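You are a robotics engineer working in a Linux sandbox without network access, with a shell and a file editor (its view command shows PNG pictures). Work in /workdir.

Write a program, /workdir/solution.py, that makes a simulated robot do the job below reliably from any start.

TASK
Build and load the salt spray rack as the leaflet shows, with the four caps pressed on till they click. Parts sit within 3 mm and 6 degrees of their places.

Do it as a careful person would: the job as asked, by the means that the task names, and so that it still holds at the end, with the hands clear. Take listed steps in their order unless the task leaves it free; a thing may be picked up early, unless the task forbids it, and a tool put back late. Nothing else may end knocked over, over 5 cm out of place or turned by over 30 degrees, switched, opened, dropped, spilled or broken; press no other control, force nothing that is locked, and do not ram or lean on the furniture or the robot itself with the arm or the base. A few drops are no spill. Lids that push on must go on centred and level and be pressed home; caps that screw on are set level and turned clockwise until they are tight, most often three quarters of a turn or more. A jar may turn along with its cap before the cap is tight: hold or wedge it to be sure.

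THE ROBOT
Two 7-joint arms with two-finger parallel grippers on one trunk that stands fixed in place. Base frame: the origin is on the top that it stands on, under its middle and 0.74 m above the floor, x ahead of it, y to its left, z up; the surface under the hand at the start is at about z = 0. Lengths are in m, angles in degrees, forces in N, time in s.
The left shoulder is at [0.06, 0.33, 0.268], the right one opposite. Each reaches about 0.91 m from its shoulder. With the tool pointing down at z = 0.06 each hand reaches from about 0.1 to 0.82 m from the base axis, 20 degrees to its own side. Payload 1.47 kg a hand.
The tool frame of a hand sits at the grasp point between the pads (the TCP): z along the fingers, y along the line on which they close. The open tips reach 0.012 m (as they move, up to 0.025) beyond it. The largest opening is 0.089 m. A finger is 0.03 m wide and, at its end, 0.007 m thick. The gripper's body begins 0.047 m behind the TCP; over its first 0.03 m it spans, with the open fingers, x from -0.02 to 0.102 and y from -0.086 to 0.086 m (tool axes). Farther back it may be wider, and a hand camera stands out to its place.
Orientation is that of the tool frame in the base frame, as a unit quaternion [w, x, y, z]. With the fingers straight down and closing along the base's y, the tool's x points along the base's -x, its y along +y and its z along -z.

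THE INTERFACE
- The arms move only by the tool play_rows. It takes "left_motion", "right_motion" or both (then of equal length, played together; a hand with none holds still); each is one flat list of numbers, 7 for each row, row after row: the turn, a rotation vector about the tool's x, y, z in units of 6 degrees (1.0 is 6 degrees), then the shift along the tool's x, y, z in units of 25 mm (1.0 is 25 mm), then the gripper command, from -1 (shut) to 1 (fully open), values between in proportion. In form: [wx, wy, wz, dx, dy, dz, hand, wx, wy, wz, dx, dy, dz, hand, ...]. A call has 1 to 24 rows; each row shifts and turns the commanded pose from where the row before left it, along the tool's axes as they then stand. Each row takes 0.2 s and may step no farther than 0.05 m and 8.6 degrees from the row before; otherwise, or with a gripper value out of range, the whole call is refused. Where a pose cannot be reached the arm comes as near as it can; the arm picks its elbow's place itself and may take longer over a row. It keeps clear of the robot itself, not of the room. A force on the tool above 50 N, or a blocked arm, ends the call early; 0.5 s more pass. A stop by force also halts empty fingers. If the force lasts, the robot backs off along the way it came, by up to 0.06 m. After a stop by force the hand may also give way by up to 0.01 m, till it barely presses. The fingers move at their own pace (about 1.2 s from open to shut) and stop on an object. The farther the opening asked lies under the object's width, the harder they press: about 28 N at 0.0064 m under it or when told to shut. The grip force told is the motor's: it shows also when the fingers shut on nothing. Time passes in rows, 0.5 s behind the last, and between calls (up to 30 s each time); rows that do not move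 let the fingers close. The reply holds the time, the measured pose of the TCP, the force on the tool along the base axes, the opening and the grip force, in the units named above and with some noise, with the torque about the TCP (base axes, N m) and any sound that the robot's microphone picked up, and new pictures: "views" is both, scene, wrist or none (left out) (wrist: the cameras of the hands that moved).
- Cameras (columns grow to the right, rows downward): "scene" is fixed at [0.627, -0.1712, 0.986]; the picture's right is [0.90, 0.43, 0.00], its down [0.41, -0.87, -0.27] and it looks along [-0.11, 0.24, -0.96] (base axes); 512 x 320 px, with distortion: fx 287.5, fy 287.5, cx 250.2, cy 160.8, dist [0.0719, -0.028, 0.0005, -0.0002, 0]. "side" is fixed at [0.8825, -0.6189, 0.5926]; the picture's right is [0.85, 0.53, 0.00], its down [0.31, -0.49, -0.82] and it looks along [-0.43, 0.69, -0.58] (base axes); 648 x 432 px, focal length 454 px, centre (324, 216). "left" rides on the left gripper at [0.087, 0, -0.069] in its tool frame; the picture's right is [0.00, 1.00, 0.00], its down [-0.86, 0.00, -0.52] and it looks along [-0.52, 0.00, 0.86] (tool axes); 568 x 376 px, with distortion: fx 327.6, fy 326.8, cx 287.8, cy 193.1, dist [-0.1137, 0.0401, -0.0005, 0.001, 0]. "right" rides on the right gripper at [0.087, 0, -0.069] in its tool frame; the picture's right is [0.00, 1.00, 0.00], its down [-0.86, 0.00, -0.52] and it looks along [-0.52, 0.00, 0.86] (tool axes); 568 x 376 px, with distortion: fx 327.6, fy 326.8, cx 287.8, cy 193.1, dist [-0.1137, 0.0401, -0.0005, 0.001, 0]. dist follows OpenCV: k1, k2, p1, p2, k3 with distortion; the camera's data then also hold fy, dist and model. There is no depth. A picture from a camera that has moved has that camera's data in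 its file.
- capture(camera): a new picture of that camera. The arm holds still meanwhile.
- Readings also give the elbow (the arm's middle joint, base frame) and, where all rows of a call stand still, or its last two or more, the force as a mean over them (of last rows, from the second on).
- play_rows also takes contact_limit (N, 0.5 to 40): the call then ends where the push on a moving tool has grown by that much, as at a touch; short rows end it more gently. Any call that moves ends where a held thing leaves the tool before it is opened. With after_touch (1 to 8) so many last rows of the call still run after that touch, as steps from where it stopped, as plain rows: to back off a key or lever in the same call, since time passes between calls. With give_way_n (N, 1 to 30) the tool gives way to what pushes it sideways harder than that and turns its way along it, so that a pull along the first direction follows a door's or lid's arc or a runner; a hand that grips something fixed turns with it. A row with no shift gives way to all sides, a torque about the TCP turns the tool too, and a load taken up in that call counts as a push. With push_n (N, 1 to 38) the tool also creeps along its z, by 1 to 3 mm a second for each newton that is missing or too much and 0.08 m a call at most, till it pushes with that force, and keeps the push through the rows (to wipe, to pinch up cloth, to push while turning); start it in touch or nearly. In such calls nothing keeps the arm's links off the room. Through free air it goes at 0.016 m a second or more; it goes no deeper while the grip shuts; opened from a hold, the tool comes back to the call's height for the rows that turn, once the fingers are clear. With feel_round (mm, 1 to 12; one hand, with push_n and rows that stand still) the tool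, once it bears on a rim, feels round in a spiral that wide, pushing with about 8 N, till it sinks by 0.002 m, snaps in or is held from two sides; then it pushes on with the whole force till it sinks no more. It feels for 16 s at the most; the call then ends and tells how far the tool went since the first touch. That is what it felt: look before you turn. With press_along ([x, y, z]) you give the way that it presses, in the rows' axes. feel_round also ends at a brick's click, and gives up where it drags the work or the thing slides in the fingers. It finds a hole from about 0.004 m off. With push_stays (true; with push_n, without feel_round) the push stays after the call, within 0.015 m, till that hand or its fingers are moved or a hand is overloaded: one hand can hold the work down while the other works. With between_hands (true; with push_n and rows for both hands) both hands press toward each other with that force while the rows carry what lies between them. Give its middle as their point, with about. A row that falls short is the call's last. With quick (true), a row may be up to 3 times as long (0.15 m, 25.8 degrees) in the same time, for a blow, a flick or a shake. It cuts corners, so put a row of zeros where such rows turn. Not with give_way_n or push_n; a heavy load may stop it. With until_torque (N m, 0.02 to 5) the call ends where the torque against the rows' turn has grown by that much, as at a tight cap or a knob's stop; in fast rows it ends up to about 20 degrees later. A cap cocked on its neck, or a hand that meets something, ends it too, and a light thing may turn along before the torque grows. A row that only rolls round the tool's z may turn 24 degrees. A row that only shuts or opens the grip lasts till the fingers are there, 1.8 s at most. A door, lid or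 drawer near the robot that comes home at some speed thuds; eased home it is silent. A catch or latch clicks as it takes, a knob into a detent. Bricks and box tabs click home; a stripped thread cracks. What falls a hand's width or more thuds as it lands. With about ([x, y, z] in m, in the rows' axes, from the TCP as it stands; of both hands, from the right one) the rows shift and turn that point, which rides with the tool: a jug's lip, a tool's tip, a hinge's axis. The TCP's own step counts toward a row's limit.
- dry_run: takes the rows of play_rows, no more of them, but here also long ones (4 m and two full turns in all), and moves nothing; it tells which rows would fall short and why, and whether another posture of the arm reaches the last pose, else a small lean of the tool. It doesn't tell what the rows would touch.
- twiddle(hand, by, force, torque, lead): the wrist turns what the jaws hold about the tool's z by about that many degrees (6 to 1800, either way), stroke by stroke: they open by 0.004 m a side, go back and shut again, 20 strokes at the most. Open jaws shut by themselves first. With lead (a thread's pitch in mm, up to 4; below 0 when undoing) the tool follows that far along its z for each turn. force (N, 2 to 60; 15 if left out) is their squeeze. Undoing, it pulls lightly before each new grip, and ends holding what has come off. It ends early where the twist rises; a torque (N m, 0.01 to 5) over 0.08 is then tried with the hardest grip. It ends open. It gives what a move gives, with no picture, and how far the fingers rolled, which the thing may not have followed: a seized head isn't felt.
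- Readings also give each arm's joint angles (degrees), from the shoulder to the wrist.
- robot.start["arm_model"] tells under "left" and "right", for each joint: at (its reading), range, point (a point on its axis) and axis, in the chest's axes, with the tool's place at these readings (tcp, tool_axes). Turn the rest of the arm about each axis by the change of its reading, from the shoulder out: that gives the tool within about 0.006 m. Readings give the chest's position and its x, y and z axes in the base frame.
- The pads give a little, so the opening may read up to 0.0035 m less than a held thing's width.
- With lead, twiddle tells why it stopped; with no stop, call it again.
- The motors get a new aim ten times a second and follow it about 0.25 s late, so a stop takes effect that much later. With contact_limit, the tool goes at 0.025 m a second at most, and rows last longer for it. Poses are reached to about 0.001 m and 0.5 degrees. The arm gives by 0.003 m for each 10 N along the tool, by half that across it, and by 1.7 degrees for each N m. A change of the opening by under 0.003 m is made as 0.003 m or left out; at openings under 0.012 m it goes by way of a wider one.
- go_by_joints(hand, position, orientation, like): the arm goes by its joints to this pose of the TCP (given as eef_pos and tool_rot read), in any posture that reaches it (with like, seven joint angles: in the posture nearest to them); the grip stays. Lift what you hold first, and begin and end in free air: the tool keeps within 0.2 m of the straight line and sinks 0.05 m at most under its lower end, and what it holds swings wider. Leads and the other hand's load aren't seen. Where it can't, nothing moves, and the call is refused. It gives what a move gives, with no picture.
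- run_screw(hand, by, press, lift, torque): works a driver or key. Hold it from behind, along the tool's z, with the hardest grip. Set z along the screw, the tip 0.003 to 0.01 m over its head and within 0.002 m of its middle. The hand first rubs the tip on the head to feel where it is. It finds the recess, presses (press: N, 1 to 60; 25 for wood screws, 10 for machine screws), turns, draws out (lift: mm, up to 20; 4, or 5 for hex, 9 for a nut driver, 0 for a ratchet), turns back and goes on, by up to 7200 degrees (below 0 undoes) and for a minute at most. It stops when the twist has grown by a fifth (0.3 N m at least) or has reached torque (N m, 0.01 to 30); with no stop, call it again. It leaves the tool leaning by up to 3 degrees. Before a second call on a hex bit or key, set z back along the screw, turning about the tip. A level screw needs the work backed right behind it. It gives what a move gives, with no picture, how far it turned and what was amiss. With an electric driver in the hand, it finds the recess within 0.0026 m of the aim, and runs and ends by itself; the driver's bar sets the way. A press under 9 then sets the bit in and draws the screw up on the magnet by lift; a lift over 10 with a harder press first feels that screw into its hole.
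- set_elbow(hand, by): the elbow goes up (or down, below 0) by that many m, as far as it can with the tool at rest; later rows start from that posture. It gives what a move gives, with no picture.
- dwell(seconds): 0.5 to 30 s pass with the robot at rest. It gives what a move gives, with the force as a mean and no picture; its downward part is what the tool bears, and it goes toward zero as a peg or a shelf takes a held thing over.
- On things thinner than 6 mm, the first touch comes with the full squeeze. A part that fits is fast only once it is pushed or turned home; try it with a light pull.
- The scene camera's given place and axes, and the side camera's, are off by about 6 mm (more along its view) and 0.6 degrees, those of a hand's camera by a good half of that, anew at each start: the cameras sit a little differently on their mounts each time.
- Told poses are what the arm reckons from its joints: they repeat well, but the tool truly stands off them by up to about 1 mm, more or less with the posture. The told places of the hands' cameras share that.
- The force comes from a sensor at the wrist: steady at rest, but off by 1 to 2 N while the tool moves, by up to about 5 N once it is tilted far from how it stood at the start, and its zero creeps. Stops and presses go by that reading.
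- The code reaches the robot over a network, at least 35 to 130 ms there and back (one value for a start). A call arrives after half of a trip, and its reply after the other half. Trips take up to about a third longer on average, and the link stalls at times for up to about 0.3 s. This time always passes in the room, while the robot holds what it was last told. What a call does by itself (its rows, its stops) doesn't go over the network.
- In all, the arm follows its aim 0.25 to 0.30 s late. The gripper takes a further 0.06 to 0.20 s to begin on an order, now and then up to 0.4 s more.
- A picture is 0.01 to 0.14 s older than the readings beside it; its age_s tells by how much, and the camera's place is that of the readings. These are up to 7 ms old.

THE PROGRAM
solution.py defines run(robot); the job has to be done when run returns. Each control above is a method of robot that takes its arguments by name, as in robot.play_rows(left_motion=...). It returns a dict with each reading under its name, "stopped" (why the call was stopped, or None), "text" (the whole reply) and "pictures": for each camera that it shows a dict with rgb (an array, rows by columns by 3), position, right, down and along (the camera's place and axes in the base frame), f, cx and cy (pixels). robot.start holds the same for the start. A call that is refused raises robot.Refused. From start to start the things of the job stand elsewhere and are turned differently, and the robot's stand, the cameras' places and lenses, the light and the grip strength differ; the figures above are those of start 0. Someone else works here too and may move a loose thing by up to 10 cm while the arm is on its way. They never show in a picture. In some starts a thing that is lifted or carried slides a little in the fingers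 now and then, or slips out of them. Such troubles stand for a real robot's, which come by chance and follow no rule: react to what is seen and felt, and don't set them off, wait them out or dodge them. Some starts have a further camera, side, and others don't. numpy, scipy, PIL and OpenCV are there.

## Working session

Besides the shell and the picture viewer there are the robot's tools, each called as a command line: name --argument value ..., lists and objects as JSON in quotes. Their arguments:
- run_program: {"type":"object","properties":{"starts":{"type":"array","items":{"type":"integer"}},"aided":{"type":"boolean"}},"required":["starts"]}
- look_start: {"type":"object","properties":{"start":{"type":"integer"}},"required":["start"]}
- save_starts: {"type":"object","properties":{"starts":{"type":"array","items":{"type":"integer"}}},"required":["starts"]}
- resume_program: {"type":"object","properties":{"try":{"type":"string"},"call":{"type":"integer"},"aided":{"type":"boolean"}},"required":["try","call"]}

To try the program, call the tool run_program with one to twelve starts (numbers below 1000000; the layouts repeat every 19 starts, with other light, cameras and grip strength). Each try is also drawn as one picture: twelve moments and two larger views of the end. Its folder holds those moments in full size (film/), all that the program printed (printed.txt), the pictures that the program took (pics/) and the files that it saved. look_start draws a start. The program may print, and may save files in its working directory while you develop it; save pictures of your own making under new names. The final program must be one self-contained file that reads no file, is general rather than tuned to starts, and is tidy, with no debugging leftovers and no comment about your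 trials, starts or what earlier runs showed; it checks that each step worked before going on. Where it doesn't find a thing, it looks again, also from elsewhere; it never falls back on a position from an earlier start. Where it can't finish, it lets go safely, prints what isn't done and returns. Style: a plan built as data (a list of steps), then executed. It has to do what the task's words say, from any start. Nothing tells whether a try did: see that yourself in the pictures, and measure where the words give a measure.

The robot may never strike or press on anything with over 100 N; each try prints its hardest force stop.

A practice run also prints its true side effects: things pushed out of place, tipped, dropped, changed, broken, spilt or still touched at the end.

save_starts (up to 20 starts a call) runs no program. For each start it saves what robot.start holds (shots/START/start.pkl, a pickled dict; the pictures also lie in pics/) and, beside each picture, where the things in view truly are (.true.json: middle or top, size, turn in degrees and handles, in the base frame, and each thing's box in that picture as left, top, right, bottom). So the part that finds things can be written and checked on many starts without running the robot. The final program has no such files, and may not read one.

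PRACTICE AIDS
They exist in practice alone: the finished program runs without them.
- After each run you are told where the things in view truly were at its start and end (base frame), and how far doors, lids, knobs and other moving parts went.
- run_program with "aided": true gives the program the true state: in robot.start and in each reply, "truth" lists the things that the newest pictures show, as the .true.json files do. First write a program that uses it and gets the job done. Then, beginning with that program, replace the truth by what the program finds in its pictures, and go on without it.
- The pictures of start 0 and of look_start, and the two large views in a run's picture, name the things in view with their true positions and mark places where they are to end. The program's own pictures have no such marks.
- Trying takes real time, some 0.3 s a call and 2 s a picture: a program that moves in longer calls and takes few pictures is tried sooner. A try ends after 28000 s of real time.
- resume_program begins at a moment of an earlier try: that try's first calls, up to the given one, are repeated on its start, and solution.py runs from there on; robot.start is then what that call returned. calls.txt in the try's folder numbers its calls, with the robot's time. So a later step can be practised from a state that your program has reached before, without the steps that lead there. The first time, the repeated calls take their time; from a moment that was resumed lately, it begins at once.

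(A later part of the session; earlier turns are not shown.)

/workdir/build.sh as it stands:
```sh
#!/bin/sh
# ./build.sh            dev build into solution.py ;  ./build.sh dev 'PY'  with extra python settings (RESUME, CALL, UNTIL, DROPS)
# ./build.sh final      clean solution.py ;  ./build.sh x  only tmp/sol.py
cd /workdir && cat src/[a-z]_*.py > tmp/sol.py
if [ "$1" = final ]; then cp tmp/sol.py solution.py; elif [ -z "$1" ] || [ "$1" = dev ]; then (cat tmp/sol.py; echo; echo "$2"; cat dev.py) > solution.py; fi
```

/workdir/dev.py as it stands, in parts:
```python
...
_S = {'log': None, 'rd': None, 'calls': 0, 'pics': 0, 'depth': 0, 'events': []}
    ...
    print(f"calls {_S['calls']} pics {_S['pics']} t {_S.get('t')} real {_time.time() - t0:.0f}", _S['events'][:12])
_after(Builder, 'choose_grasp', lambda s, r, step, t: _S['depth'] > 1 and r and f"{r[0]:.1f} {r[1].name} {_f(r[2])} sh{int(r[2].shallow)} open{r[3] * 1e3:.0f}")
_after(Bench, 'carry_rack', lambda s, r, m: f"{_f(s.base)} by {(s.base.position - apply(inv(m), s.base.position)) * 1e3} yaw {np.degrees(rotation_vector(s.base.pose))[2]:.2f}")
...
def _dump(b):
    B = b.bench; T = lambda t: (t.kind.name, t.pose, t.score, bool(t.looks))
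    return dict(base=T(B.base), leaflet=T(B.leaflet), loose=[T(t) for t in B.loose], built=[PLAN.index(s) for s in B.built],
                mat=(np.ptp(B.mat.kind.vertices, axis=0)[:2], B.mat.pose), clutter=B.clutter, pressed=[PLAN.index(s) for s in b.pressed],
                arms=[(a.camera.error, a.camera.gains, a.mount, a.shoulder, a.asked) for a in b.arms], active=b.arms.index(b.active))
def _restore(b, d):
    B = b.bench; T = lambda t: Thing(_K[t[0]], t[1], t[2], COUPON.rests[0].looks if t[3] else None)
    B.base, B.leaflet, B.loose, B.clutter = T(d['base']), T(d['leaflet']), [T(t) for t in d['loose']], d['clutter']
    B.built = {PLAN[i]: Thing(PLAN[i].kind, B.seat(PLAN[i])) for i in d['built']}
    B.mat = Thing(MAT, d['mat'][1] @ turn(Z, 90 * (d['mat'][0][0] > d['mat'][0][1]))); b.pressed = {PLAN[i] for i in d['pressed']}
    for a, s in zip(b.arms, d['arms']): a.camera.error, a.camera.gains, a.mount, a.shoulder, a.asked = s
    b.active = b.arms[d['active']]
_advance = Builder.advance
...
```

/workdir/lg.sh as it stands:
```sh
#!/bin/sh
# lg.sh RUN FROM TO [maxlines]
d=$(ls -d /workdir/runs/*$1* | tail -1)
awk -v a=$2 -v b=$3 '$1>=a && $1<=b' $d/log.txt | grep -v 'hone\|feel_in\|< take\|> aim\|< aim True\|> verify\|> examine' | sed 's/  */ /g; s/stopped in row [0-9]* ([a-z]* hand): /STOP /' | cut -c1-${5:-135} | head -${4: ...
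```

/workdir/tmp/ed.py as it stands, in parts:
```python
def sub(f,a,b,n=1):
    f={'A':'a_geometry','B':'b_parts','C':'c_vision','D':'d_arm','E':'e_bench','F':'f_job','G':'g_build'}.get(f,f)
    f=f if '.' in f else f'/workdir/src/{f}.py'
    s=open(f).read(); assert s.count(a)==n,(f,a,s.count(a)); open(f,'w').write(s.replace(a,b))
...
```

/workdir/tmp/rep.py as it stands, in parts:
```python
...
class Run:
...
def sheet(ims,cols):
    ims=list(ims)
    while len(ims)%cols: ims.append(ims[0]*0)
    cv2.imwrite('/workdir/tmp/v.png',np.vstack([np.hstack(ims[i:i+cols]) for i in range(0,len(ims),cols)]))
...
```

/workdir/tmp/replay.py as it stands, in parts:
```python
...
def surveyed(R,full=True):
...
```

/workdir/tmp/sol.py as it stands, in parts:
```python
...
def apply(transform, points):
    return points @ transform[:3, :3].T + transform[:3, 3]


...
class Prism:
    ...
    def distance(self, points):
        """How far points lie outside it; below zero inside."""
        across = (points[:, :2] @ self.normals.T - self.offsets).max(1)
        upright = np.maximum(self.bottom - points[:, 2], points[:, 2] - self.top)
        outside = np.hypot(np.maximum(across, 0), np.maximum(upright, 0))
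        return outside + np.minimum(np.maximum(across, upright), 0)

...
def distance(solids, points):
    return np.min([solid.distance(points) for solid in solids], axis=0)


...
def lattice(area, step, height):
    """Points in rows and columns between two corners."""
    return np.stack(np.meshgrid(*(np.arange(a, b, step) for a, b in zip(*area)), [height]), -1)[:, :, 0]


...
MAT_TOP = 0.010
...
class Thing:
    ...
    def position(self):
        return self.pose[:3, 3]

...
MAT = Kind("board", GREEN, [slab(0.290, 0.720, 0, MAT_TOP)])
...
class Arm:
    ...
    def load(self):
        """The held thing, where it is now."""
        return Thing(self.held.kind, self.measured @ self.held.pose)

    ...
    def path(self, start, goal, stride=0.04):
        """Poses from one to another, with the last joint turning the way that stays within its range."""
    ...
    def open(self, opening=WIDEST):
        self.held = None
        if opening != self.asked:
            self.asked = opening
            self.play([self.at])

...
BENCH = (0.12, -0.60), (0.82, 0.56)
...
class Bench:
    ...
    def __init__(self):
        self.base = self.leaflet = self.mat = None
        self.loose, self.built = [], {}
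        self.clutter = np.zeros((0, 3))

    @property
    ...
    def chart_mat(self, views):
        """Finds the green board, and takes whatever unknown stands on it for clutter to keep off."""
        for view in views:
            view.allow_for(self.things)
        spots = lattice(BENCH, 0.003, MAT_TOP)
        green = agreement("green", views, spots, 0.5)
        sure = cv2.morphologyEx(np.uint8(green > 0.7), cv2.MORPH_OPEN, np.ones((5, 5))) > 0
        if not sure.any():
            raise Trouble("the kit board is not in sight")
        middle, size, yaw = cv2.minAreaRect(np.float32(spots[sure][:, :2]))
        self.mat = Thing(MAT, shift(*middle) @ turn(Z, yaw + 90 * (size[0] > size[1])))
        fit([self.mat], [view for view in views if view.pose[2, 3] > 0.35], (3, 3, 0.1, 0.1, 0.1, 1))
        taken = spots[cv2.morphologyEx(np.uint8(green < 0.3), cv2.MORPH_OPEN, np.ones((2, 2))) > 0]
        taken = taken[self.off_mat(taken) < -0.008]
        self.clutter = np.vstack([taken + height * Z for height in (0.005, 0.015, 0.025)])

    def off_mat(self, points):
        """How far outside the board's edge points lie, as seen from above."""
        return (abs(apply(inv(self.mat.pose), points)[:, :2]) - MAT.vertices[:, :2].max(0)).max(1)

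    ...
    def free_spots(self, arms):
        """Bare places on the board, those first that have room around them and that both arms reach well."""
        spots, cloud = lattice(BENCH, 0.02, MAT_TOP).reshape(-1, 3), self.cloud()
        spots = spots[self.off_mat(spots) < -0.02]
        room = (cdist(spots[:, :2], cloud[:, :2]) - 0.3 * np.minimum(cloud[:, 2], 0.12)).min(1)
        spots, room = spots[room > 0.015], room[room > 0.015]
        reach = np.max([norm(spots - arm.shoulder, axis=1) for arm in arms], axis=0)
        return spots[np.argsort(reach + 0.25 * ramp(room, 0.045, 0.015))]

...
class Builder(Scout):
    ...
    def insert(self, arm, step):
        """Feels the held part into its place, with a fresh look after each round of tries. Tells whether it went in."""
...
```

```bash
cd /workdir && ./lg.sh 016_start60 392 700 220
```

```text
 392 > attempt near right cap pressed on
 401 < examine cap[ 614.6 -153.3 8.2] t0 s1.00
 401 > take near right cap pressed on cap[ 614.6 -153.3 8.2] t0 s1.00
 401 choose_grasp 0.6 right top/0 sh0 open38
 406 track cap [v406] d[-0.2 0. -0.1] r[-0. 0. 1.1] s0.98
 411 . r [ 613.9 -153.1 31.6] F [0.4, 0.6, 0.2] w 0.0376 
 413 close_on True right top/0 w22.1 F27.7 off[ 0.5 0. -0.3] tw30
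 414 > insert right near right cap pressed on
 418 track cap [v418] d[ 0. -0.4 -0.1] r[0. 0.3 0. ] s0.80
 418 carry_rack base[391.3 -50. 22. ] t0 s0.80 by [ 0.4 -0.3 0. ] yaw 0.18
 419 . r [ 346.3 -144.9 152.9] F [0.4, 0.7, 0.2] w 0.0221 
 423 > lower right near right cap pressed on
 424 . r [ 346.1 -144.3 137. ] F [-0.1, 0.5, 0.9] w 0.0221 STOP the force on the t
 424 > press right 17
 425 . r [ 347. -144. 137.1] F [-0.7, -0.1, 6.3] w 0.0221 
 426 . r [ 346.8 -143.6 136.9] F [-0.8, -0.7, 11.5] w 0.0221 
 427 . r [ 347.1 -143.4 136.5] F [-1.2, -0.5, 16.4] w 0.0221 
 428 . r [ 346.4 -144.7 135.7] F [-1.2, -0.2, 16.6] w 0.0221 snap 
 429 < lower True 
 429 < insert True 
 432 sight near right cap pressed on [v432] cap[ 346.2 -145.3 112.6] t0 s0.94 off [-0.4 -0.2 0.1]
 432 > attempt near left cap pressed on
 441 < examine cap[ 609.2 -246. 7.8] t0 s0.98
 441 > take near left cap pressed on cap[ 609.2 -246. 7.8] t0 s0.98
 441 choose_grasp 0.6 right top/0 sh0 open38
 446 track cap [v446] d[-0.2 -0.2 0.1] r[ 0. -0. 1.1] s0.95
 450 . r [ 609.4 -245.9 31.6] F [0.2, 0.7, 0.3] w 0.0384 
 452 close_on True right top/0 w21.6 F28.2 off[-0.5 0.2 0. ] tw6
 453 > insert right near left cap pressed on
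 457 track cap [v457] d[-0.1 -0.4 -0.2] r[0. 0.4 0. ] s1.00
 457 carry_rack base[390.7 -49.4 22. ] t0 s0.80 by [-0.6 0.6 0. ] yaw 0.19
 458 . r [346.3 46.2 152.9] F [0.5, 0.0, 0.1] w 0.0216 
 462 > lower right near left cap pressed on
 463 . r [345.6 45.9 137.1] F [0.2, 0.5, 0.9] w 0.0216 STOP the force on the t
 463 > press right 17
 465 . r [346.3 46.5 137. ] F [-0.8, -0.7, 10.3] w 0.0216 
 466 . r [346.1 46.7 136.9] F [-0.3, -0.6, 14.8] w 0.0216 
 467 . r [346.1 46.6 136.8] F [-0.7, -0.8, 16.4] w 0.0216 
 468 . r [346.3 46.4 136.8] F [-0.9, -0.9, 17.7] w 0.0216 
 469 < lower True 
 469 < insert True 
 472 sight near left cap pressed on [v472] cap[346.4 44.6 112.8] t0 s0.88 off [ 1. -0.9 0.3]
 472 > attempt near left cap pressed on
 472 > press_home near left cap pressed on
 480 . r [346.2 45.9 147. ] F [-0.1, 0.6, 1.3] w 0.0 STOP the force on the to
 480 > press right 42
 482 . r [346.5 46.4 146.8] F [-0.7, -0.2, 10.4] w 0.0 
 483 . r [346.9 46.9 146.7] F [-0.6, -0.9, 15.1] w 0.0 
 484 . r [346.9 46.7 146.5] F [-0.9, -1.0, 19.4] w 0.0 
 485 . r [346.9 46.5 145.7] F [-1.3, -1.4, 23.1] w 0.0 snap 
 489 sight near left cap pressed on [v489] cap[345.7 45.2 112.7] t0 s0.90 off [ 0.3 -0.3 0.2]
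 489 > attempt far right cap pressed on
 499 < examine cap[ 219.3 -352.5 8.9] t0 s0.97
 499 > take far right cap pressed on cap[ 219.3 -352.5 8.9] t0 s0.97
 499 choose_grasp 1.5 right top/-12 sh0 open38
 504 track cap [v504] d[ 0.1 -0.7 -0.2] r[ 0. -0. 0.1] s0.90
 509 . r [ 221.9 -354.7 32.1] F [0.3, 0.5, 0.5] w 0.0376 
 511 close_on True right top/-12 w21.6 F27.5 off[0.9 0.2 0. ] tw21
 512 > insert right far right cap pressed on
 516 track cap [v516] d[ 0. -0.3 -0.7] r[ 0. 0.3 -0. ] s1.00
 516 carry_rack base[391.4 -50.9 22. ] t0 s0.80 by [ 0.6 -1.6 0. ] yaw 0.19
 517 . r [ 437. -147.9 150.8] F [-0.2, 0.8, 0.6] w 0.0216 
 521 > lower right far right cap pressed on
 522 . r [ 439.1 -147.1 146.6] F [0.0, 0.4, 1.4] w 0.0216 STOP the force on the to
 522 > press right 17
 523 . r [ 439.4 -146.9 146.6] F [-0.6, -0.4, 7.0] w 0.0216 
 524 . r [ 440.3 -147.5 146.2] F [-1.7, -0.1, 12.5] w 0.0216 
 525 . r [ 440.2 -146.9 146. ] F [-1.6, -1.3, 16.9] w 0.0216 
 526 . r [ 439.8 -147.3 145.5] F [-1.0, -1.4, 18.0] w 0.0216 
 527 < lower False 
 528 . r [ 439.4 -145.2 137.3] F [0.2, -0.1, 2.1] w 0.0216 STOP it sank and bears a
 528 > lower right far right cap pressed on
 529 . r [ 440.4 -144.8 137.4] F [0.4, 0.1, 1.5] w 0.0216 STOP the force on the to
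 529 > press right 17
 530 . r [ 440.5 -144.8 137.2] F [0.3, -0.5, 6.5] w 0.0216 
 531 . r [ 441.9 -144.4 137.1] F [-0.5, -0.7, 12.6] w 0.0216 
 532 . r [ 440.9 -146.2 135.8] F [-1.2, -3.0, 16.8] w 0.0216 snap 
 533 < lower True 
 533 < insert True 
 536 sight far right cap pressed on [v536] cap[ 436.4 -145.2 112.7] t0 s0.95 off [-0.2 0.6 0.2]
 536 > attempt far left cap pressed on
 551 track cap [v540, v545, v551] d[-0.1 -0.4 -0.6] r[-0. -2.1 -0.2] s0.82
 551 < examine cap[ 613.2 -372. 10.9] t88 s0.93
 551 > take far left cap pressed on cap[ 613.2 -372. 10.9] t88 s0.93
 551 choose_grasp 5.3 right foot/-12 sh1 open37
 557 track cap [v557] d[-0. 0.8 -0.1] r[-0. 0. 1.2] s0.95
 562 . r [ 601.2 -371.1 33.7] F [0.2, 0.5, 0.6] w 0.0364 
 564 close_on True right foot/-12 w20.8 F27.0 off[-1.2 0.7 1.8] tw-6
 565 > hand_over right far left cap pressed on
 568 travel NO WAY left P[335.3 203.4 229.5]
 573 track cap [v573] d[-0.3 -0.3 0.7] r[-0. 0. -0.] s1.00
 579 . l [338.9 181.7 197.1] F [0.1, 0.4, 1.4] w 0.034 STOP the force on the too
 582 close_on True left top/0 w22.1 F28.2 off[-0.8 -0.4 4.3] tw-63
 586 < hand_over left 
 586 > set_down left
 586 choose_grasp 0.6 right top/0 sh0 open38
 586 choose_grasp 0.5 left top/0 sh0 open38
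 586 choose_grasp 0.5 left top/0 sh0 open38
 586 choose_grasp 0.5 left top/0 sh0 open38
 586 choose_grasp 0.5 left top/0 sh0 open38
 586 choose_grasp 0.5 left top/0 sh0 open38
 586 choose_grasp 0.5 left top/0 sh0 open38
 586 choose_grasp 0.5 left top/0 sh0 open38
 586 choose_grasp 0.5 left top/0 sh0 open38
 586 choose_grasp 0.5 left top/0 sh0 open38
 586 choose_grasp 0.5 left top/0 sh0 open38
 586 choose_grasp 0.6 right top/0 sh0 open38
 586 choose_grasp 0.6 right top/0 sh0 open38
 586 choose_grasp 0.6 right top/0 sh0 open38
 586 choose_grasp 0.6 right top/0 sh0 open38
 586 choose_grasp 0.6 right top/0 sh0 open38
 590 . l [320.9 199.4 47.2] F [-0.4, 0.4, 0.9] w 0.0221 STOP the force on the too
 592 > attempt far left cap pressed on
 602 < examine cap[320.7 200.2 17.6] t0 s1.00
 602 > take far left cap pressed on cap[320.7 200.2 17.6] t0 s1.00
 602 choose_grasp 0.4 left top/0 sh0 open38
 607 track cap [v607] d[-0.5 0.1 0.2] r[-0. -0. -0.9] s0.92
 612 . l [319.7 201.1 48.1] F [-1.4, 1.2, 2.1] w 0.0376 STOP the force on the too
 613 !! take the fingers did not get hold of the cap
 613 > mend the fingers did not get hold of the cap
 613 > attempt far left cap pressed on
 624 < examine cap[320.9 200.1 17.6] t0 s1.00
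 624 > take far left cap pressed on cap[320.9 200.1 17.6] t0 s1.00
 624 choose_grasp 0.4 left top/0 sh0 open38
 629 track cap [v629] d[-0.4 -0.2 0. ] r[0. 0. 0.4] s0.97
 634 . l [320.6 200. 48. ] F [-1.4, 0.8, 2.1] w 0.0384 STOP the force on the too
 635 !! take the fingers did not get hold of the cap
 635 > mend the fingers did not get hold of the cap
 635 > attempt far left cap pressed on
 646 < examine cap[320.8 200.3 17.8] t0 s1.00
 646 > take far left cap pressed on cap[320.8 200.3 17.8] t0 s1.00
 646 choose_grasp 0.5 left top/0 sh0 open38
 651 track cap [v651] d[ 0.2 -0.5 0.1] r[ 0. 0. -0.8] s0.98
 656 . l [320.6 199.4 41.8] F [-0.5, 0.8, 0.9] w 0.0384 
 658 close_on True left top/0 w21.6 F28.0 off[ 0.7 -0. -0.1] tw-57
 659 > insert left far left cap pressed on
 663 track cap [v663] d[-0.1 0.5 -0.5] r[-0. 0.1 -0. ] s0.91
 663 carry_rack base[390.9 -48.6 22. ] t0 s0.80 by [-0.4 2.3 0. ] yaw 0.19
 664 . l [434.7 46.6 152.7] F [-0.5, 0.9, 0.5] w 0.0216 
 668 > lower left far left cap pressed on
 669 . l [435.6 46.4 145.6] F [-0.3, 0.5, 1.3] w 0.0216 STOP the force on the too
 669 > press left 17
 671 . l [436.2 45.5 145.5] F [-2.2, 1.1, 11.4] w 0.0216 
 673 . l [436.3 46.8 136.8] F [-0.7, 0.8, 7.7] w 0.0216 
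 674 . l [435.8 46. 136.1] F [-0.9, 0.9, 10.8] w 0.0216 
 675 . l [436.7 45.7 135.3] F [-1.3, 1.3, 15.2] w 0.0216 snap 
 676 < lower True 
 676 < insert True 
 679 sight far left cap pressed on [v679] cap[435.6 46. 112.6] t0 s1.00 off [ 0. -0.5 0.1]
 679 > attempt black bolt into the near rail
 685 < examine black bolt[277.4 263.1 29.4] t0 s0.87
 685 > take black bolt into the near rail black bolt[277.4 263.1 29.4] t0 s0.87
 685 choose_grasp 0.4 left top/0 sh0 open40
 690 track black bolt [v690] d[-0.1 0.4 -0.2] r[ 0.1 0. -0.1] s0.90
 692 . l [276.8 264.4 72.3] F [-0.1, 0.7, 0.4] w 0.04 
 694 close_on True left top/0 w24.0 F28.1 off[0.1 0.7 0.6] tw20
 695 > insert left black bolt into the near rail
 699 track black bolt [v699] d[-0.1 1. -0.9] r[-0.1 -1.5 -0. ] s0.70
 699 carry_rack base[390.2 -49.4 22. ] t0 s0.80 by [-0.8 -0.8 -0. ] yaw 0.19
 700 . l [347.8 -94. 180.8] F [-0.3, 0.7, -0.4] w 0.024 
```

View /workdir/runs/016_start60/film.png

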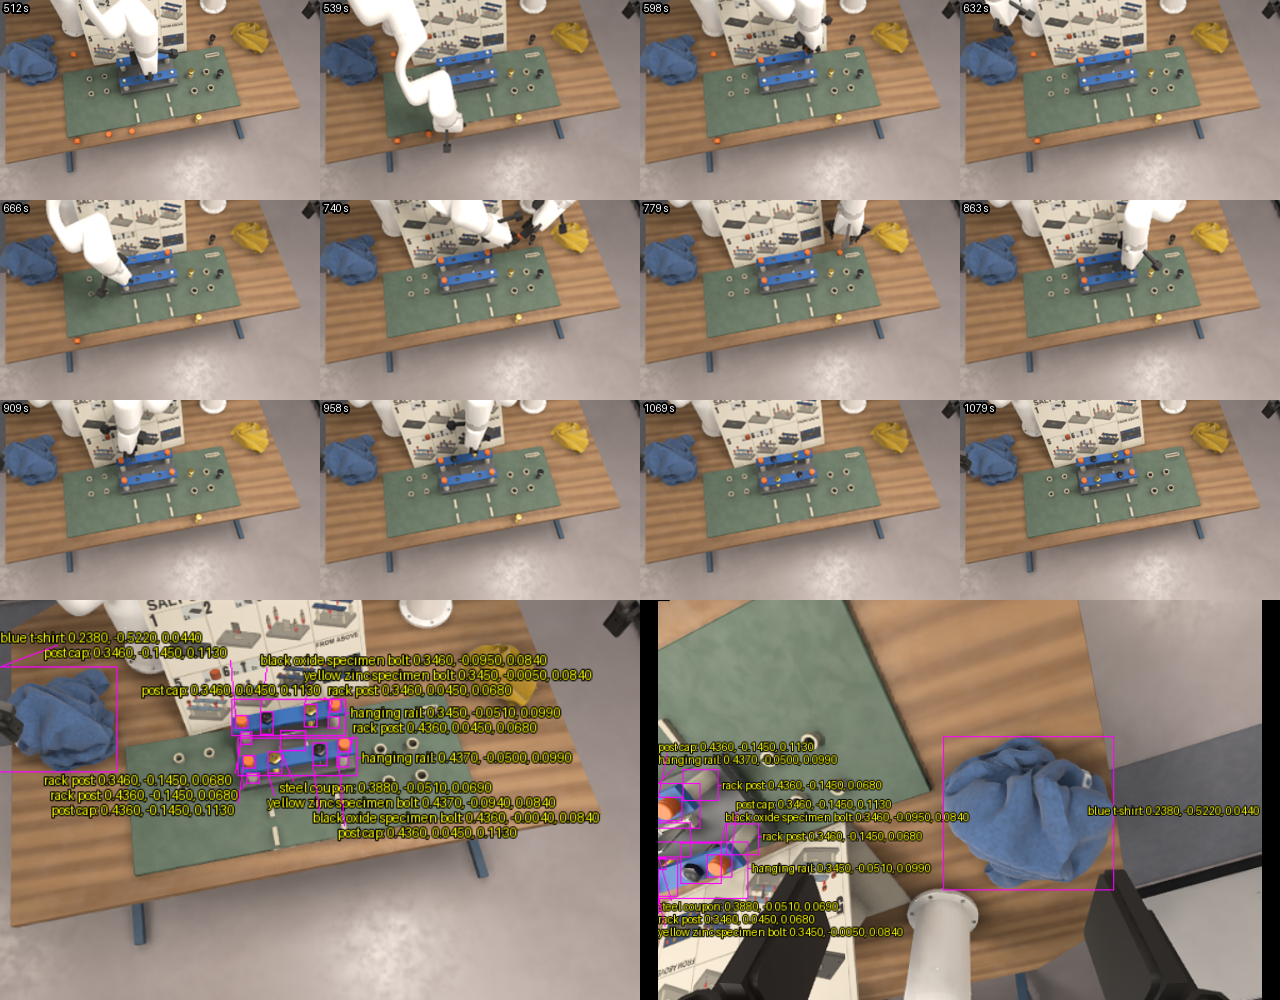

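```bash
cd /workdir && cat tmp/rep.py; cat tmp/mkresume.py; OMP_NUM_THREADS=1 python3 tmp/rep.py 016_start60 2 1 607 629; python3 - <<'E'
import pickle, numpy as np
d=pickle.load(open('/workdir/runs/010_start60/b_0392.pkl','rb'))
c=d['clutter']; m=(abs(c[:,0]-.33)<.05)&(abs(c[:,1]-.23)<.06)&(c[:,2]<.016)
print(len(c), np.round(c[m][:,:2]*1000).astype(int).tolist())
E
```

```text
"""Replay of a run's pictures: R=Run('runs/008_start57'); v=R.view(67)"""
import sys; sys.path.insert(0,'/workdir/tmp')
from geo import *
import os,re
import sol as S
np.set_printoptions(precision=1,suppress=True,linewidth=200)
KINDS={k.name:k for k in (S.BASE,S.LEAFLET,S.COUPON,S.POST,S.RAIL,S.CAP,S.BLACK_BOLT,S.YELLOW_BOLT)}
class Run:
    def __init__(s,d):
        if not os.path.isdir(d): d=sorted(glob.glob(f'/workdir/runs/*{d}*'))[-1]
        s.d=d; s.start=int(re.search(r'start(\d+)',d).group(1))
        st=sorted(glob.glob(d+'/state_*.json'),key=lambda f:int(re.findall(r'\d+',f)[-1]))
        pics=sorted([f for f in glob.glob(d+'/pics/*.png') if not os.path.basename(f).startswith('000') and ('left' in f or 'right' in f)],key=lambda f:int(os.path.basename(f).split('_')[0]))
        pics=pics[len(pics)-len(st):]
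        s.files={int(re.findall(r'\d+',a)[-1]):(a,b) for a,b in zip(st,pics)}
    def state(s,n): return json.load(open(s.files[n][0]))
    def view(s,n,cal=None):
        m=s.state(n); p=load(s.files[n][1]); c=S.Camera()
        if cal is not None:
            hand='left' if 'left' in s.files[n][1] else 'right'
            m2=s.state([k for k in s.files if hand in s.files[k][1]][-1]); m['error'],m['gains']=m2['error'],m2['gains']
        c.error=np.array(m['error']); c.gains=np.float32(m['gains'])
        v=S.View(p,c,np.array(m['mount']),m['opening']); v.n=n; v.m=m; v.hand='left' if 'left' in s.files[n][1] else 'right'
        v.things=[S.Thing(KINDS[k],np.array(P)) for k,P in m['things']]
        v.held=m['held'] and S.Thing(KINDS[m['held'][0]],v.tool@np.array(m['held'][1]))
        return v
def draw(v,things,k=1,crop=None,label=None):
    im=np.clip(v.rgb,0,255).astype('u1')[:,:,::-1].copy()
    im=cv2.resize(im,None,fx=k,fy=k,interpolation=cv2.INTER_CUBIC)
    for t in things:
        P,n,o,c=S.find_edges(t,v,2)
        for q,oo,cc in zip(v.project(P),o,c):
            cv2.circle(im,tuple(np.int32((q+.5)*k)),0,(0,255,0) if cc>.5 and abs(oo)<1.2 else (0,0,255),1)
    if crop is not None:
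        c,w,h=crop; q=np.int32(v.project(np.array(c,float))*k)
        im=cv2.copyMakeBorder(im,h,h,w,w,0); q=np.int32(np.clip(q,0,(568*k,376*k))); im=im[q[1]+h//2:q[1]+h//2+h,q[0]+w//2:q[0]+w//2+w].copy()
    cv2.putText(im,label or str(v.n),(3,14),0,.5,(0,0,255),1)
    return im
def sheet(ims,cols):
    ims=list(ims)
    while len(ims)%cols: ims.append(ims[0]*0)
    cv2.imwrite('/workdir/tmp/v.png',np.vstack([np.hstack(ims[i:i+cols]) for i in range(0,len(ims),cols)]))
if __name__=='__main__':
    R=Run(sys.argv[1]); cols=int(sys.argv[2]); k=float(sys.argv[3]); out=[]
    for n in sys.argv[4:]:
        v=R.view(int(n)); out.append(draw(v,[t for t in v.things if t.kind is not S.LEAFLET]+([v.held] if v.held else []),k))
    sheet(out,cols)
"""state for a resume of an old run: mkresume.py RUN CALL nbuilt"""
from replay import *
R=Run(sys.argv[1]); call=int(sys.argv[2]); nb=int(sys.argv[3]); b=surveyed(R); B=b.bench
n=min(k for k in R.files if k>call); m=R.state(n); th=m['things']; T=lambda t:(t[0],np.array(t[1]),.8,t[0]=='coupon')
arms=[]
for h in ('right','left'):
    m2=R.state([k for k in R.files if h in R.files[k][1]][-1]); a=b.arms[h=='left']
    arms.append((np.array(m2['error']),np.float32(m2['gains']),np.array(m2['mount']),a.shoulder,.04))
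d=dict(base=T(th[0]),leaflet=T(th[1]),loose=[T(t) for t in th[2:len(th)-nb]],built=list(range(nb)),mat=(np.ptp(B.mat.kind.vertices,axis=0)[:2],B.mat.pose),clutter=B.clutter,pressed=[],arms=arms,active=0)
print([t[0] for t in d['loose']]); pickle.dump(d,open(f'{R.d}/b_{call:04d}.pkl','wb'))
447 []
```

View /workdir/tmp/v.png

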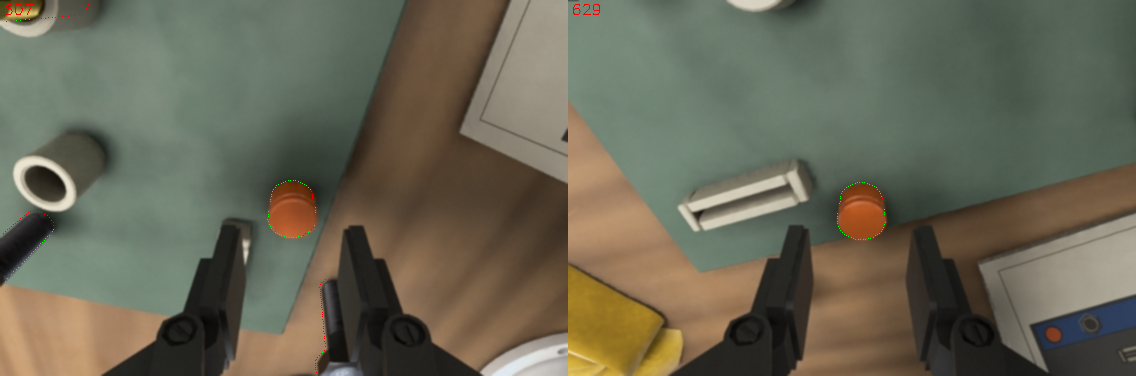

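```bash
cd /workdir && cat tmp/ed.py && python3 - <<'E'
import sys; sys.path.insert(0,'tmp')
from ed import *
sub('E','''        taken = spots[cv2.morphologyEx(np.uint8(green < 0.3), cv2.MORPH_OPEN, np.ones((2, 2))) > 0]
        taken = taken[self.off_mat(taken) < -0.008]
''','''        spots, taken = spots.reshape(-1, 3), cv2.morphologyEx(np.uint8(green < 0.3), cv2.MORPH_OPEN, np.ones((2, 2))).ravel() > 0
        for thing in self.loose:
            if thing.position[2] > 0.035:       # a tall part hides the holder that it stands in
                taken |= thing.distance(spots + 0.015 * Z) < 0.006
        taken = spots[taken & (self.off_mat(spots) < -0.008)]
''')
E
./build.sh; cat tmp/replay.py; cat > tmp/t20.py <<'E'
from replay import *
ims=[]
for r in ('010_start60','010_start78'):
    R=Run(r); b=surveyed(R); B=b.bench
    im=np.zeros((420,900,3),'u1')
    P=lambda p:(int(450-p[1]*1000),int(p[0]*1000-250))
    for p in B.clutter: cv2.circle(im,P(p),1,(0,0,255),-1)
    for t in B.things:
        for p in S.apply(t.pose,t.kind.vertices): cv2.circle(im,P(p),0,(255,255,255),-1)
    for p in S.apply(B.mat.pose,S.MAT.vertices): cv2.circle(im,P(p),3,(0,255,0),-1)
    for i,p in enumerate(B.free_spots(b.arms)[:30]): cv2.circle(im,P(p),3,(255,128,0),1)
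    ims.append(im)
sheet(ims,1)
E
cd tmp && OMP_NUM_THREADS=1 python3 t20.py
```

```text
def sub(f,a,b,n=1):
    f={'A':'a_geometry','B':'b_parts','C':'c_vision','D':'d_arm','E':'e_bench','F':'f_job','G':'g_build'}.get(f,f)
    f=f if '.' in f else f'/workdir/src/{f}.py'
    s=open(f).read(); assert s.count(a)==n,(f,a,s.count(a)); open(f,'w').write(s.replace(a,b))
def between(f,a,b,new):
    f={'A':'a_geometry','B':'b_parts','C':'c_vision','D':'d_arm','E':'e_bench','F':'f_job','G':'g_build'}.get(f,f)
    f=f if '.' in f else f'/workdir/src/{f}.py'
    s=open(f).read(); assert s.count(a)==1,(f,a,s.count(a)); i=s.index(a); j=s.index(b,i+1) if b else len(s); open(f,'w').write(s[:i]+new+s[j:])
"""Offline survey of a recorded run -> builder with calibrated cameras"""
from rep import *
def surveyed(R,full=True):
    st=pickle.load(open(f'/workdir/shots/{R.start%19}/start.pkl','rb'))
    class Rob: start=st
    b=S.Builder(Rob); queue=sorted(R.files)
    def look(arm):
        n=queue.pop(0); m=R.state(n); assert arm.name in R.files[n][1]
        v=S.View(load(R.files[n][1]),arm.camera,np.array(m['mount']),m['opening']); v.n=n; return v
    b.travel=lambda *a,**k: True
    for a in b.arms: a.look=lambda a=a: look(a)
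    if not full:
        ad=b.bench.adopt; b.bench.adopt=lambda k,*a: ad(k,*a) if k is S.RAIL else None
    b.survey(0)
    def view(n):
        v=R.view(n); v.camera=b.arms[v.hand=='left'].camera; v.update(); return v
    b.view=view
    return b
def origin(R):
    c=[t for t in truth(R.start%19) if 'coupon' in t['name']][0]['centre']; return np.array([c[0]+.045,c[1]-.3,0])
def err(R,t):
    T=[u for u in truth(R.start%19) if t.kind.name.split()[0] in u['name'] and not (t.kind is S.POST and 'cap' in u['name'])]
    u=min(T,key=lambda u:np.linalg.norm(t.position-u['centre'])); return (t.position-u['centre'])*1e3
if __name__=='__main__':
    for d in sys.argv[1:]:
        import time; t0=time.time(); R=Run(d); b=surveyed(R)
        print(d,(b.bench.base.position-origin(R))*1e3,*[f"{a.camera.error[:3]*1e3}{np.degrees(a.camera.error[3:]).round(2).tolist()}" for a in b.arms])
        print("  ",len(b.bench.loose),*[f"{t.kind.name[:3]}{t.score:.2f}"+(f"X{t.position*1e3}" if np.linalg.norm(err(R,t))>4 else "") for t in b.bench.loose],"%.0fs"%(time.time()-t0))
```

View /workdir/tmp/v.png

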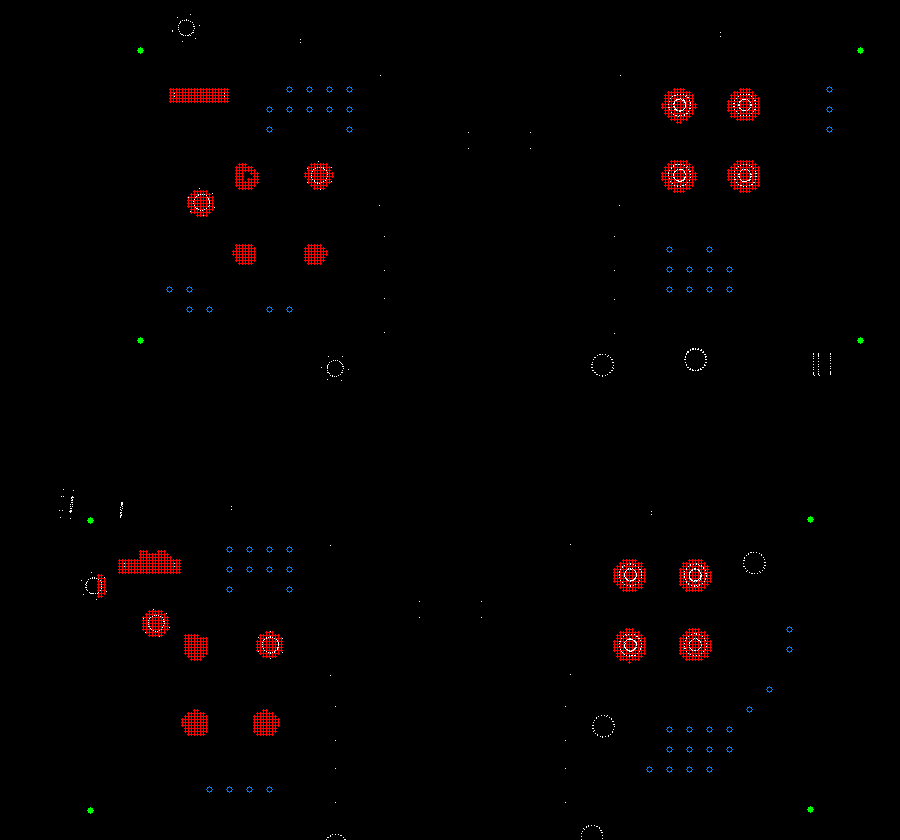

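```bash
cd /workdir && python3 - <<'E'
import sys; sys.path.insert(0,'tmp')
from ed import *
sub('E','''        self.clutter = np.zeros((0, 3))
''','''        self.clutter = self.at_first = np.zeros((0, 3))
''')
sub('E','''        self.clutter = np.vstack([taken + height * Z for height in (0.005, 0.015, 0.025)])
''','''        self.clutter = np.vstack([taken + height * Z for height in (0.005, 0.015, 0.025)])
        self.at_first = self.cloud()
''')
sub('E','''        """Bare places on the board, those first that have room around them and that both arms reach well."""
        spots, cloud = lattice(BENCH, 0.02, MAT_TOP).reshape(-1, 3), self.cloud()
''','''        """Places on the board that are and were bare, those first that have room and that both arms reach well."""
        spots, cloud = lattice(BENCH, 0.02, MAT_TOP).reshape(-1, 3), np.vstack([self.cloud(), self.at_first])
''')
sub('dev.py','clutter=B.clutter, pressed','clutter=B.clutter, at_first=B.at_first, pressed')
sub('dev.py',"    b.active = b.arms[d['active']]","    b.active = b.arms[d['active']]; B.at_first = d.get('at_first', B.cloud())")
sub('dev.py',"lambda s, r, step, t: _S['depth'] > 1 and r and","lambda s, r, step, t: t in s.bench.loose and _S['depth'] > 1 and r and")
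E
./build.sh
```

```text
(no output)
```

run_program --starts '[96,97,99,100,102,103,105,107,108,109,111,112]'

```text
start 96: the simulator could not run this start; take another

start 97: the simulator could not run this start; take another

start 99: the simulator could not run this start; take another

start 100: the simulator could not run this start; take another

start 102: the program ran to its end; ended at 1074 s after 686 calls; force stops 0; side effects: none; picture: runs/017_start102/film.png
truly, at the start (base frame, m): steel coupon middle [0.395, 0.3, 0.045], turned 90.0 degrees; rack post middle [0.405, -0.18, 0.058], turned 90.0 degrees; rack post middle [0.405, -0.245, 0.058], turned 90.0 degrees; rack post middle [0.475, -0.18, 0.058], turned 90.0 degrees; rack post middle [0.475, -0.245, 0.058], turned 90.0 degrees; hanging rail middle [0.553, 0.0, 0.023], turned 90.0 degrees; yellow zinc specimen bolt middle [0.407, 0.163, 0.04], turned -55.0 degrees; black oxide specimen bolt middle [0.427, 0.39, 0.01], turned 19.0 degrees; hanging rail middle [0.615, 0.0, 0.023], turned 90.0 degrees; yellow zinc specimen bolt middle [0.675, 0.007, 0.03], turned -67.0 degrees; black oxide specimen bolt middle [0.653, 0.21, 0.03], turned 130.0 degrees; post cap middle [0.673, -0.063, 0.009], turned 88.0 degrees; post cap middle [0.549, -0.301, 0.019], turned 100.0 degrees; post cap middle [0.49, -0.337, 0.019], turned 139.0 degrees; post cap middle [0.678, -0.142, 0.009], turned 166.0 degrees; rack base middle [0.44, 0.0, 0.029], turned 90.0 degrees
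truly, at the end (base frame, m): steel coupon middle [0.44, 0.0, 0.069], turned 90.0 degrees; rack post middle [0.395, -0.094, 0.068], turned 92.0 degrees; rack post middle [0.395, 0.095, 0.068], turned 161.0 degrees; rack post middle [0.485, -0.094, 0.068], turned 4.0 degrees; rack post middle [0.485, 0.096, 0.068], turned -164.0 degrees; hanging rail middle [0.396, 0.001, 0.099], turned 90.0 degrees; yellow zinc specimen bolt middle [0.396, 0.046, 0.084], turned 89.0 degrees; black oxide specimen bolt middle [0.486, 0.047, 0.084], turned -89.0 degrees; hanging rail middle [0.486, 0.001, 0.099], turned 90.0 degrees; yellow zinc specimen bolt middle [0.486, -0.044, 0.084], turned -90.0 degrees; black oxide specimen bolt middle [0.396, -0.044, 0.084], turned -30.0 degrees; post cap middle [0.485, 0.096, 0.113], turned 89.0 degrees; post cap middle [0.395, 0.096, 0.113], turned 155.0 degrees; post cap middle [0.395, -0.094, 0.113], turned 126.0 degrees; post cap middle [0.485, -0.094, 0.113], turned 163.0 degrees; blue t-shirt middle [0.288, -0.472, 0.044], its own corners (two of the hem, then the upper outer ends) [[0.28, -0.378, 0.003], [0.306, -0.482, 0.002], [0.159, -0.391, 0.012], [0.347, -0.403, 0.001]], the middle of its top edge [0.256, -0.582, 0.005], 12% lying open
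The rack is built and loaded.
calls 686 pics 100 t 1073.5 real 2725 []

start 103: the program ran to its end; ended at 982 s after 647 calls; force stops 0; side effects: none; picture: runs/017_start103/film.png
truly, at the start (base frame, m): steel coupon middle [0.395, 0.25, 0.045], turned 90.0 degrees; rack post middle [0.405, -0.23, 0.058], turned 90.0 degrees; rack post middle [0.405, -0.295, 0.058], turned 90.0 degrees; rack post middle [0.475, -0.23, 0.058], turned 90.0 degrees; rack post middle [0.475, -0.295, 0.058], turned 90.0 degrees; hanging rail middle [0.553, -0.05, 0.023], turned 90.0 degrees; yellow zinc specimen bolt middle [0.475, 0.13, 0.04], turned 90.0 degrees; black oxide specimen bolt middle [0.329, 0.315, 0.03], turned 47.0 degrees; hanging rail middle [0.615, -0.05, 0.023], turned 90.0 degrees; yellow zinc specimen bolt middle [0.376, 0.137, 0.04], turned -105.0 degrees; black oxide specimen bolt middle [0.47, 0.339, 0.01], turned 146.0 degrees; post cap middle [0.617, -0.377, 0.019], turned 68.0 degrees; post cap middle [0.309, -0.296, 0.009], turned 126.0 degrees; post cap middle [0.573, -0.353, 0.019], turned -59.0 degrees; post cap middle [0.516, -0.341, 0.019], turned 92.0 degrees; salt spray rack leaflet middle [0.239, 0.004, 0.133], turned 92.0 degrees
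truly, at the end (base frame, m): steel coupon middle [0.44, -0.049, 0.069], turned 90.0 degrees; rack post middle [0.395, -0.145, 0.068], turned 28.0 degrees; rack post middle [0.395, 0.045, 0.068], turned -120.0 degrees; rack post middle [0.485, -0.145, 0.068], turned 16.0 degrees; rack post middle [0.485, 0.045, 0.068], turned -164.0 degrees; hanging rail middle [0.395, -0.051, 0.099], turned 90.0 degrees; yellow zinc specimen bolt middle [0.485, -0.094, 0.084], turned 90.0 degrees; black oxide specimen bolt middle [0.396, -0.096, 0.084], turned -31.0 degrees; hanging rail middle [0.486, -0.049, 0.099], turned 90.0 degrees; yellow zinc specimen bolt middle [0.395, -0.006, 0.084], turned -149.0 degrees; black oxide specimen bolt middle [0.486, -0.004, 0.084], turned 88.0 degrees; post cap middle [0.485, 0.045, 0.113], turned 174.0 degrees; post cap middle [0.395, -0.145, 0.113], turned 113.0 degrees; post cap middle [0.485, -0.145, 0.113], turned -27.0 degrees; post cap middle [0.395, 0.045, 0.113], turned -98.0 degrees; blue t-shirt middle [0.288, -0.522, 0.044], its own corners (two of the hem, then the upper outer ends) [[0.28, -0.428, 0.003], [0.306, -0.532, 0.002], [0.159, -0.441, 0.012], [0.347, -0.453, 0.001]], the middle of its top edge [0.256, -0.632, 0.005], 12% lying open
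The rack is built and loaded.
calls 647 pics 99 t 982.3 real 2511 []

start 105: the simulator could not run this start; take another

start 107: the program ran to its end; ended at 1023 s after 676 calls; force stops 0; side effects: none; picture: runs/017_start107/film.png
truly, at the start (base frame, m): steel coupon middle [0.445, 0.25, 0.045], turned 90.0 degrees; rack post middle [0.455, -0.23, 0.058], turned 90.0 degrees; rack post middle [0.455, -0.295, 0.058], turned 90.0 degrees; rack post middle [0.525, -0.23, 0.058], turned 90.0 degrees; rack post middle [0.525, -0.295, 0.058], turned 90.0 degrees; hanging rail middle [0.603, -0.05, 0.023], turned 90.0 degrees; yellow zinc specimen bolt middle [0.525, 0.13, 0.04], turned 90.0 degrees; black oxide specimen bolt middle [0.431, 0.134, 0.04], turned 35.0 degrees; hanging rail middle [0.665, -0.05, 0.023], turned 90.0 degrees; yellow zinc specimen bolt middle [0.58, 0.165, 0.04], turned -119.0 degrees; black oxide specimen bolt middle [0.451, 0.18, 0.04], turned -170.0 degrees; post cap middle [0.648, -0.243, 0.019], turned -173.0 degrees; post cap middle [0.536, -0.357, 0.019], turned 67.0 degrees; post cap middle [0.457, -0.34, 0.019], turned 41.0 degrees; post cap middle [0.722, 0.051, 0.009], turned 50.0 degrees; salt spray rack leaflet middle [0.286, -0.042, 0.133], turned 89.0 degrees
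truly, at the end (base frame, m): steel coupon middle [0.49, -0.049, 0.069], turned 90.0 degrees; rack post middle [0.445, -0.145, 0.068], turned 93.0 degrees; rack post middle [0.445, 0.045, 0.068], turned -112.0 degrees; rack post middle [0.536, 0.045, 0.068], turned 123.0 degrees; rack post middle [0.535, -0.145, 0.068], turned 4.0 degrees; hanging rail middle [0.446, -0.049, 0.099], turned 90.0 degrees; yellow zinc specimen bolt middle [0.535, -0.094, 0.084], turned 91.0 degrees; black oxide specimen bolt middle [0.537, -0.004, 0.084], turned 89.0 degrees; hanging rail middle [0.536, -0.049, 0.099], turned 90.0 degrees; yellow zinc specimen bolt middle [0.445, -0.003, 0.084], turned -90.0 degrees; black oxide specimen bolt middle [0.446, -0.094, 0.084], turned 150.0 degrees; post cap middle [0.535, -0.145, 0.113], turned -166.0 degrees; post cap middle [0.445, 0.045, 0.113], turned -125.0 degrees; post cap middle [0.445, -0.145, 0.113], turned 60.0 degrees; post cap middle [0.536, 0.045, 0.113], turned 112.0 degrees; blue t-shirt middle [0.338, -0.522, 0.044], its own corners (two of the hem, then the upper outer ends) [[0.33, -0.428, 0.003], [0.356, -0.532, 0.002], [0.209, -0.441, 0.012], [0.397, -0.453, 0.001]], the middle of its top edge [0.306, -0.632, 0.005], 12% lying open
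The rack is built and loaded.
calls 676 pics 105 t 1022.5 real 2572 []

start 108: the program ran to its end; ended at 1197 s after 755 calls; force stops 0; side effects: none; picture: runs/017_start108/film.png
truly, at the start (base frame, m): steel coupon middle [0.445, 0.2, 0.045], turned 90.0 degrees; rack post middle [0.455, -0.28, 0.058], turned 90.0 degrees; rack post middle [0.455, -0.345, 0.058], turned 90.0 degrees; rack post middle [0.525, -0.28, 0.058], turned 90.0 degrees; rack post middle [0.525, -0.345, 0.058], turned 90.0 degrees; hanging rail middle [0.603, -0.1, 0.023], turned 90.0 degrees; yellow zinc specimen bolt middle [0.525, 0.08, 0.04], turned 90.0 degrees; black oxide specimen bolt middle [0.642, 0.164, 0.04], turned 59.0 degrees; hanging rail middle [0.665, -0.1, 0.023], turned 90.0 degrees; yellow zinc specimen bolt middle [0.436, 0.081, 0.04], turned 166.0 degrees; black oxide specimen bolt middle [0.647, 0.23, 0.04], turned -145.0 degrees; post cap middle [0.733, -0.329, 0.009], turned 32.0 degrees; post cap middle [0.379, -0.366, 0.011], turned 89.0 degrees; post cap middle [0.451, -0.436, 0.019], turned 80.0 degrees; post cap middle [0.652, -0.427, 0.019], turned 109.0 degrees; salt spray rack leaflet middle [0.279, -0.113, 0.133], turned 92.0 degrees
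truly, at the end (base frame, m): steel coupon middle [0.492, -0.1, 0.069], turned 90.0 degrees; rack post middle [0.445, -0.195, 0.068], turned -11.0 degrees; rack post middle [0.445, -0.005, 0.068], turned -124.0 degrees; rack post middle [0.536, -0.195, 0.068], turned 23.0 degrees; rack post middle [0.535, -0.005, 0.068], turned 100.0 degrees; hanging rail middle [0.445, -0.1, 0.099], turned 90.0 degrees; yellow zinc specimen bolt middle [0.535, -0.145, 0.084], turned 90.0 degrees; black oxide specimen bolt middle [0.536, -0.056, 0.084], turned 90.0 degrees; hanging rail middle [0.536, -0.1, 0.099], turned 90.0 degrees; yellow zinc specimen bolt middle [0.444, -0.055, 0.084], turned 90.0 degrees; black oxide specimen bolt middle [0.444, -0.145, 0.084], turned 149.0 degrees; post cap middle [0.536, -0.195, 0.113], turned 36.0 degrees; post cap middle [0.535, -0.005, 0.113], turned 18.0 degrees; post cap middle [0.445, -0.195, 0.113], turned -13.0 degrees; post cap middle [0.445, -0.005, 0.113], turned -70.0 degrees; blue t-shirt middle [0.338, -0.572, 0.044], its own corners (two of the hem, then the upper outer ends) [[0.33, -0.478, 0.003], [0.356, -0.582, 0.002], [0.209, -0.491, 0.012], [0.397, -0.503, 0.001]], the middle of its top edge [0.306, -0.682, 0.005], 12% lying open
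The rack is built and loaded.
calls 755 pics 113 t 1197.1 real 2858 ['482:the left hand did not get hold of the cap', '512:the cap has moved']

start 109: the simulator could not run this start; take another

start 111: the simulator could not run this start; take another

start 112: the program ran to its end; ended at 1204 s after 760 calls; force stops 0; side effects: none; picture: runs/017_start112/film.png
truly, at the start (base frame, m): steel coupon middle [0.445, 0.15, 0.045], turned 90.0 degrees; rack post middle [0.455, -0.33, 0.058], turned 90.0 degrees; rack post middle [0.455, -0.395, 0.058], turned 90.0 degrees; rack post middle [0.525, -0.33, 0.058], turned 90.0 degrees; rack post middle [0.525, -0.395, 0.058], turned 90.0 degrees; hanging rail middle [0.603, -0.15, 0.023], turned 90.0 degrees; yellow zinc specimen bolt middle [0.486, 0.028, 0.04], turned -134.0 degrees; black oxide specimen bolt middle [0.534, 0.199, 0.04], turned -21.0 degrees; hanging rail middle [0.665, -0.15, 0.023], turned 90.0 degrees; yellow zinc specimen bolt middle [0.476, 0.199, 0.04], turned 177.0 degrees; black oxide specimen bolt middle [0.7, 0.053, 0.03], turned -163.0 degrees; post cap middle [0.594, -0.384, 0.019], turned 48.0 degrees; post cap middle [0.637, -0.441, 0.019], turned -142.0 degrees; post cap middle [0.728, -0.462, 0.009], turned -45.0 degrees; post cap middle [0.535, -0.44, 0.019], turned 37.0 degrees; salt spray rack leaflet middle [0.292, -0.129, 0.133], turned 89.0 degrees
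truly, at the end (base frame, m): steel coupon middle [0.489, -0.15, 0.069], turned 90.0 degrees; rack post middle [0.445, -0.245, 0.068], turned -3.0 degrees; rack post middle [0.445, -0.055, 0.068], turned -111.0 degrees; rack post middle [0.536, -0.245, 0.068], turned 98.0 degrees; rack post middle [0.535, -0.054, 0.068], turned -147.0 degrees; hanging rail middle [0.445, -0.151, 0.099], turned 90.0 degrees; yellow zinc specimen bolt middle [0.536, -0.194, 0.084], turned 151.0 degrees; black oxide specimen bolt middle [0.445, -0.195, 0.084], turned -150.0 degrees; hanging rail middle [0.536, -0.149, 0.099], turned 90.0 degrees; yellow zinc specimen bolt middle [0.445, -0.106, 0.084], turned 90.0 degrees; black oxide specimen bolt middle [0.536, -0.104, 0.084], turned -90.0 degrees; post cap middle [0.445, -0.055, 0.113], turned 138.0 degrees; post cap middle [0.536, -0.245, 0.113], turned -139.0 degrees; post cap middle [0.535, -0.054, 0.113], turned 59.0 degrees; post cap middle [0.445, -0.245, 0.113], turned 46.0 degrees; blue t-shirt middle [0.338, -0.622, 0.044], its own corners (two of the hem, then the upper outer ends) [[0.33, -0.528, 0.003], [0.356, -0.632, 0.002], [0.209, -0.541, 0.012], [0.397, -0.553, 0.001]], the middle of its top edge [0.306, -0.732, 0.005], 12% lying open
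The rack is built and loaded.
calls 760 pics 121 t 1203.6 real 2740 ['54:the left camera does not agree with the base', '484:the cap has moved', '500:the cap is not where it was']
```

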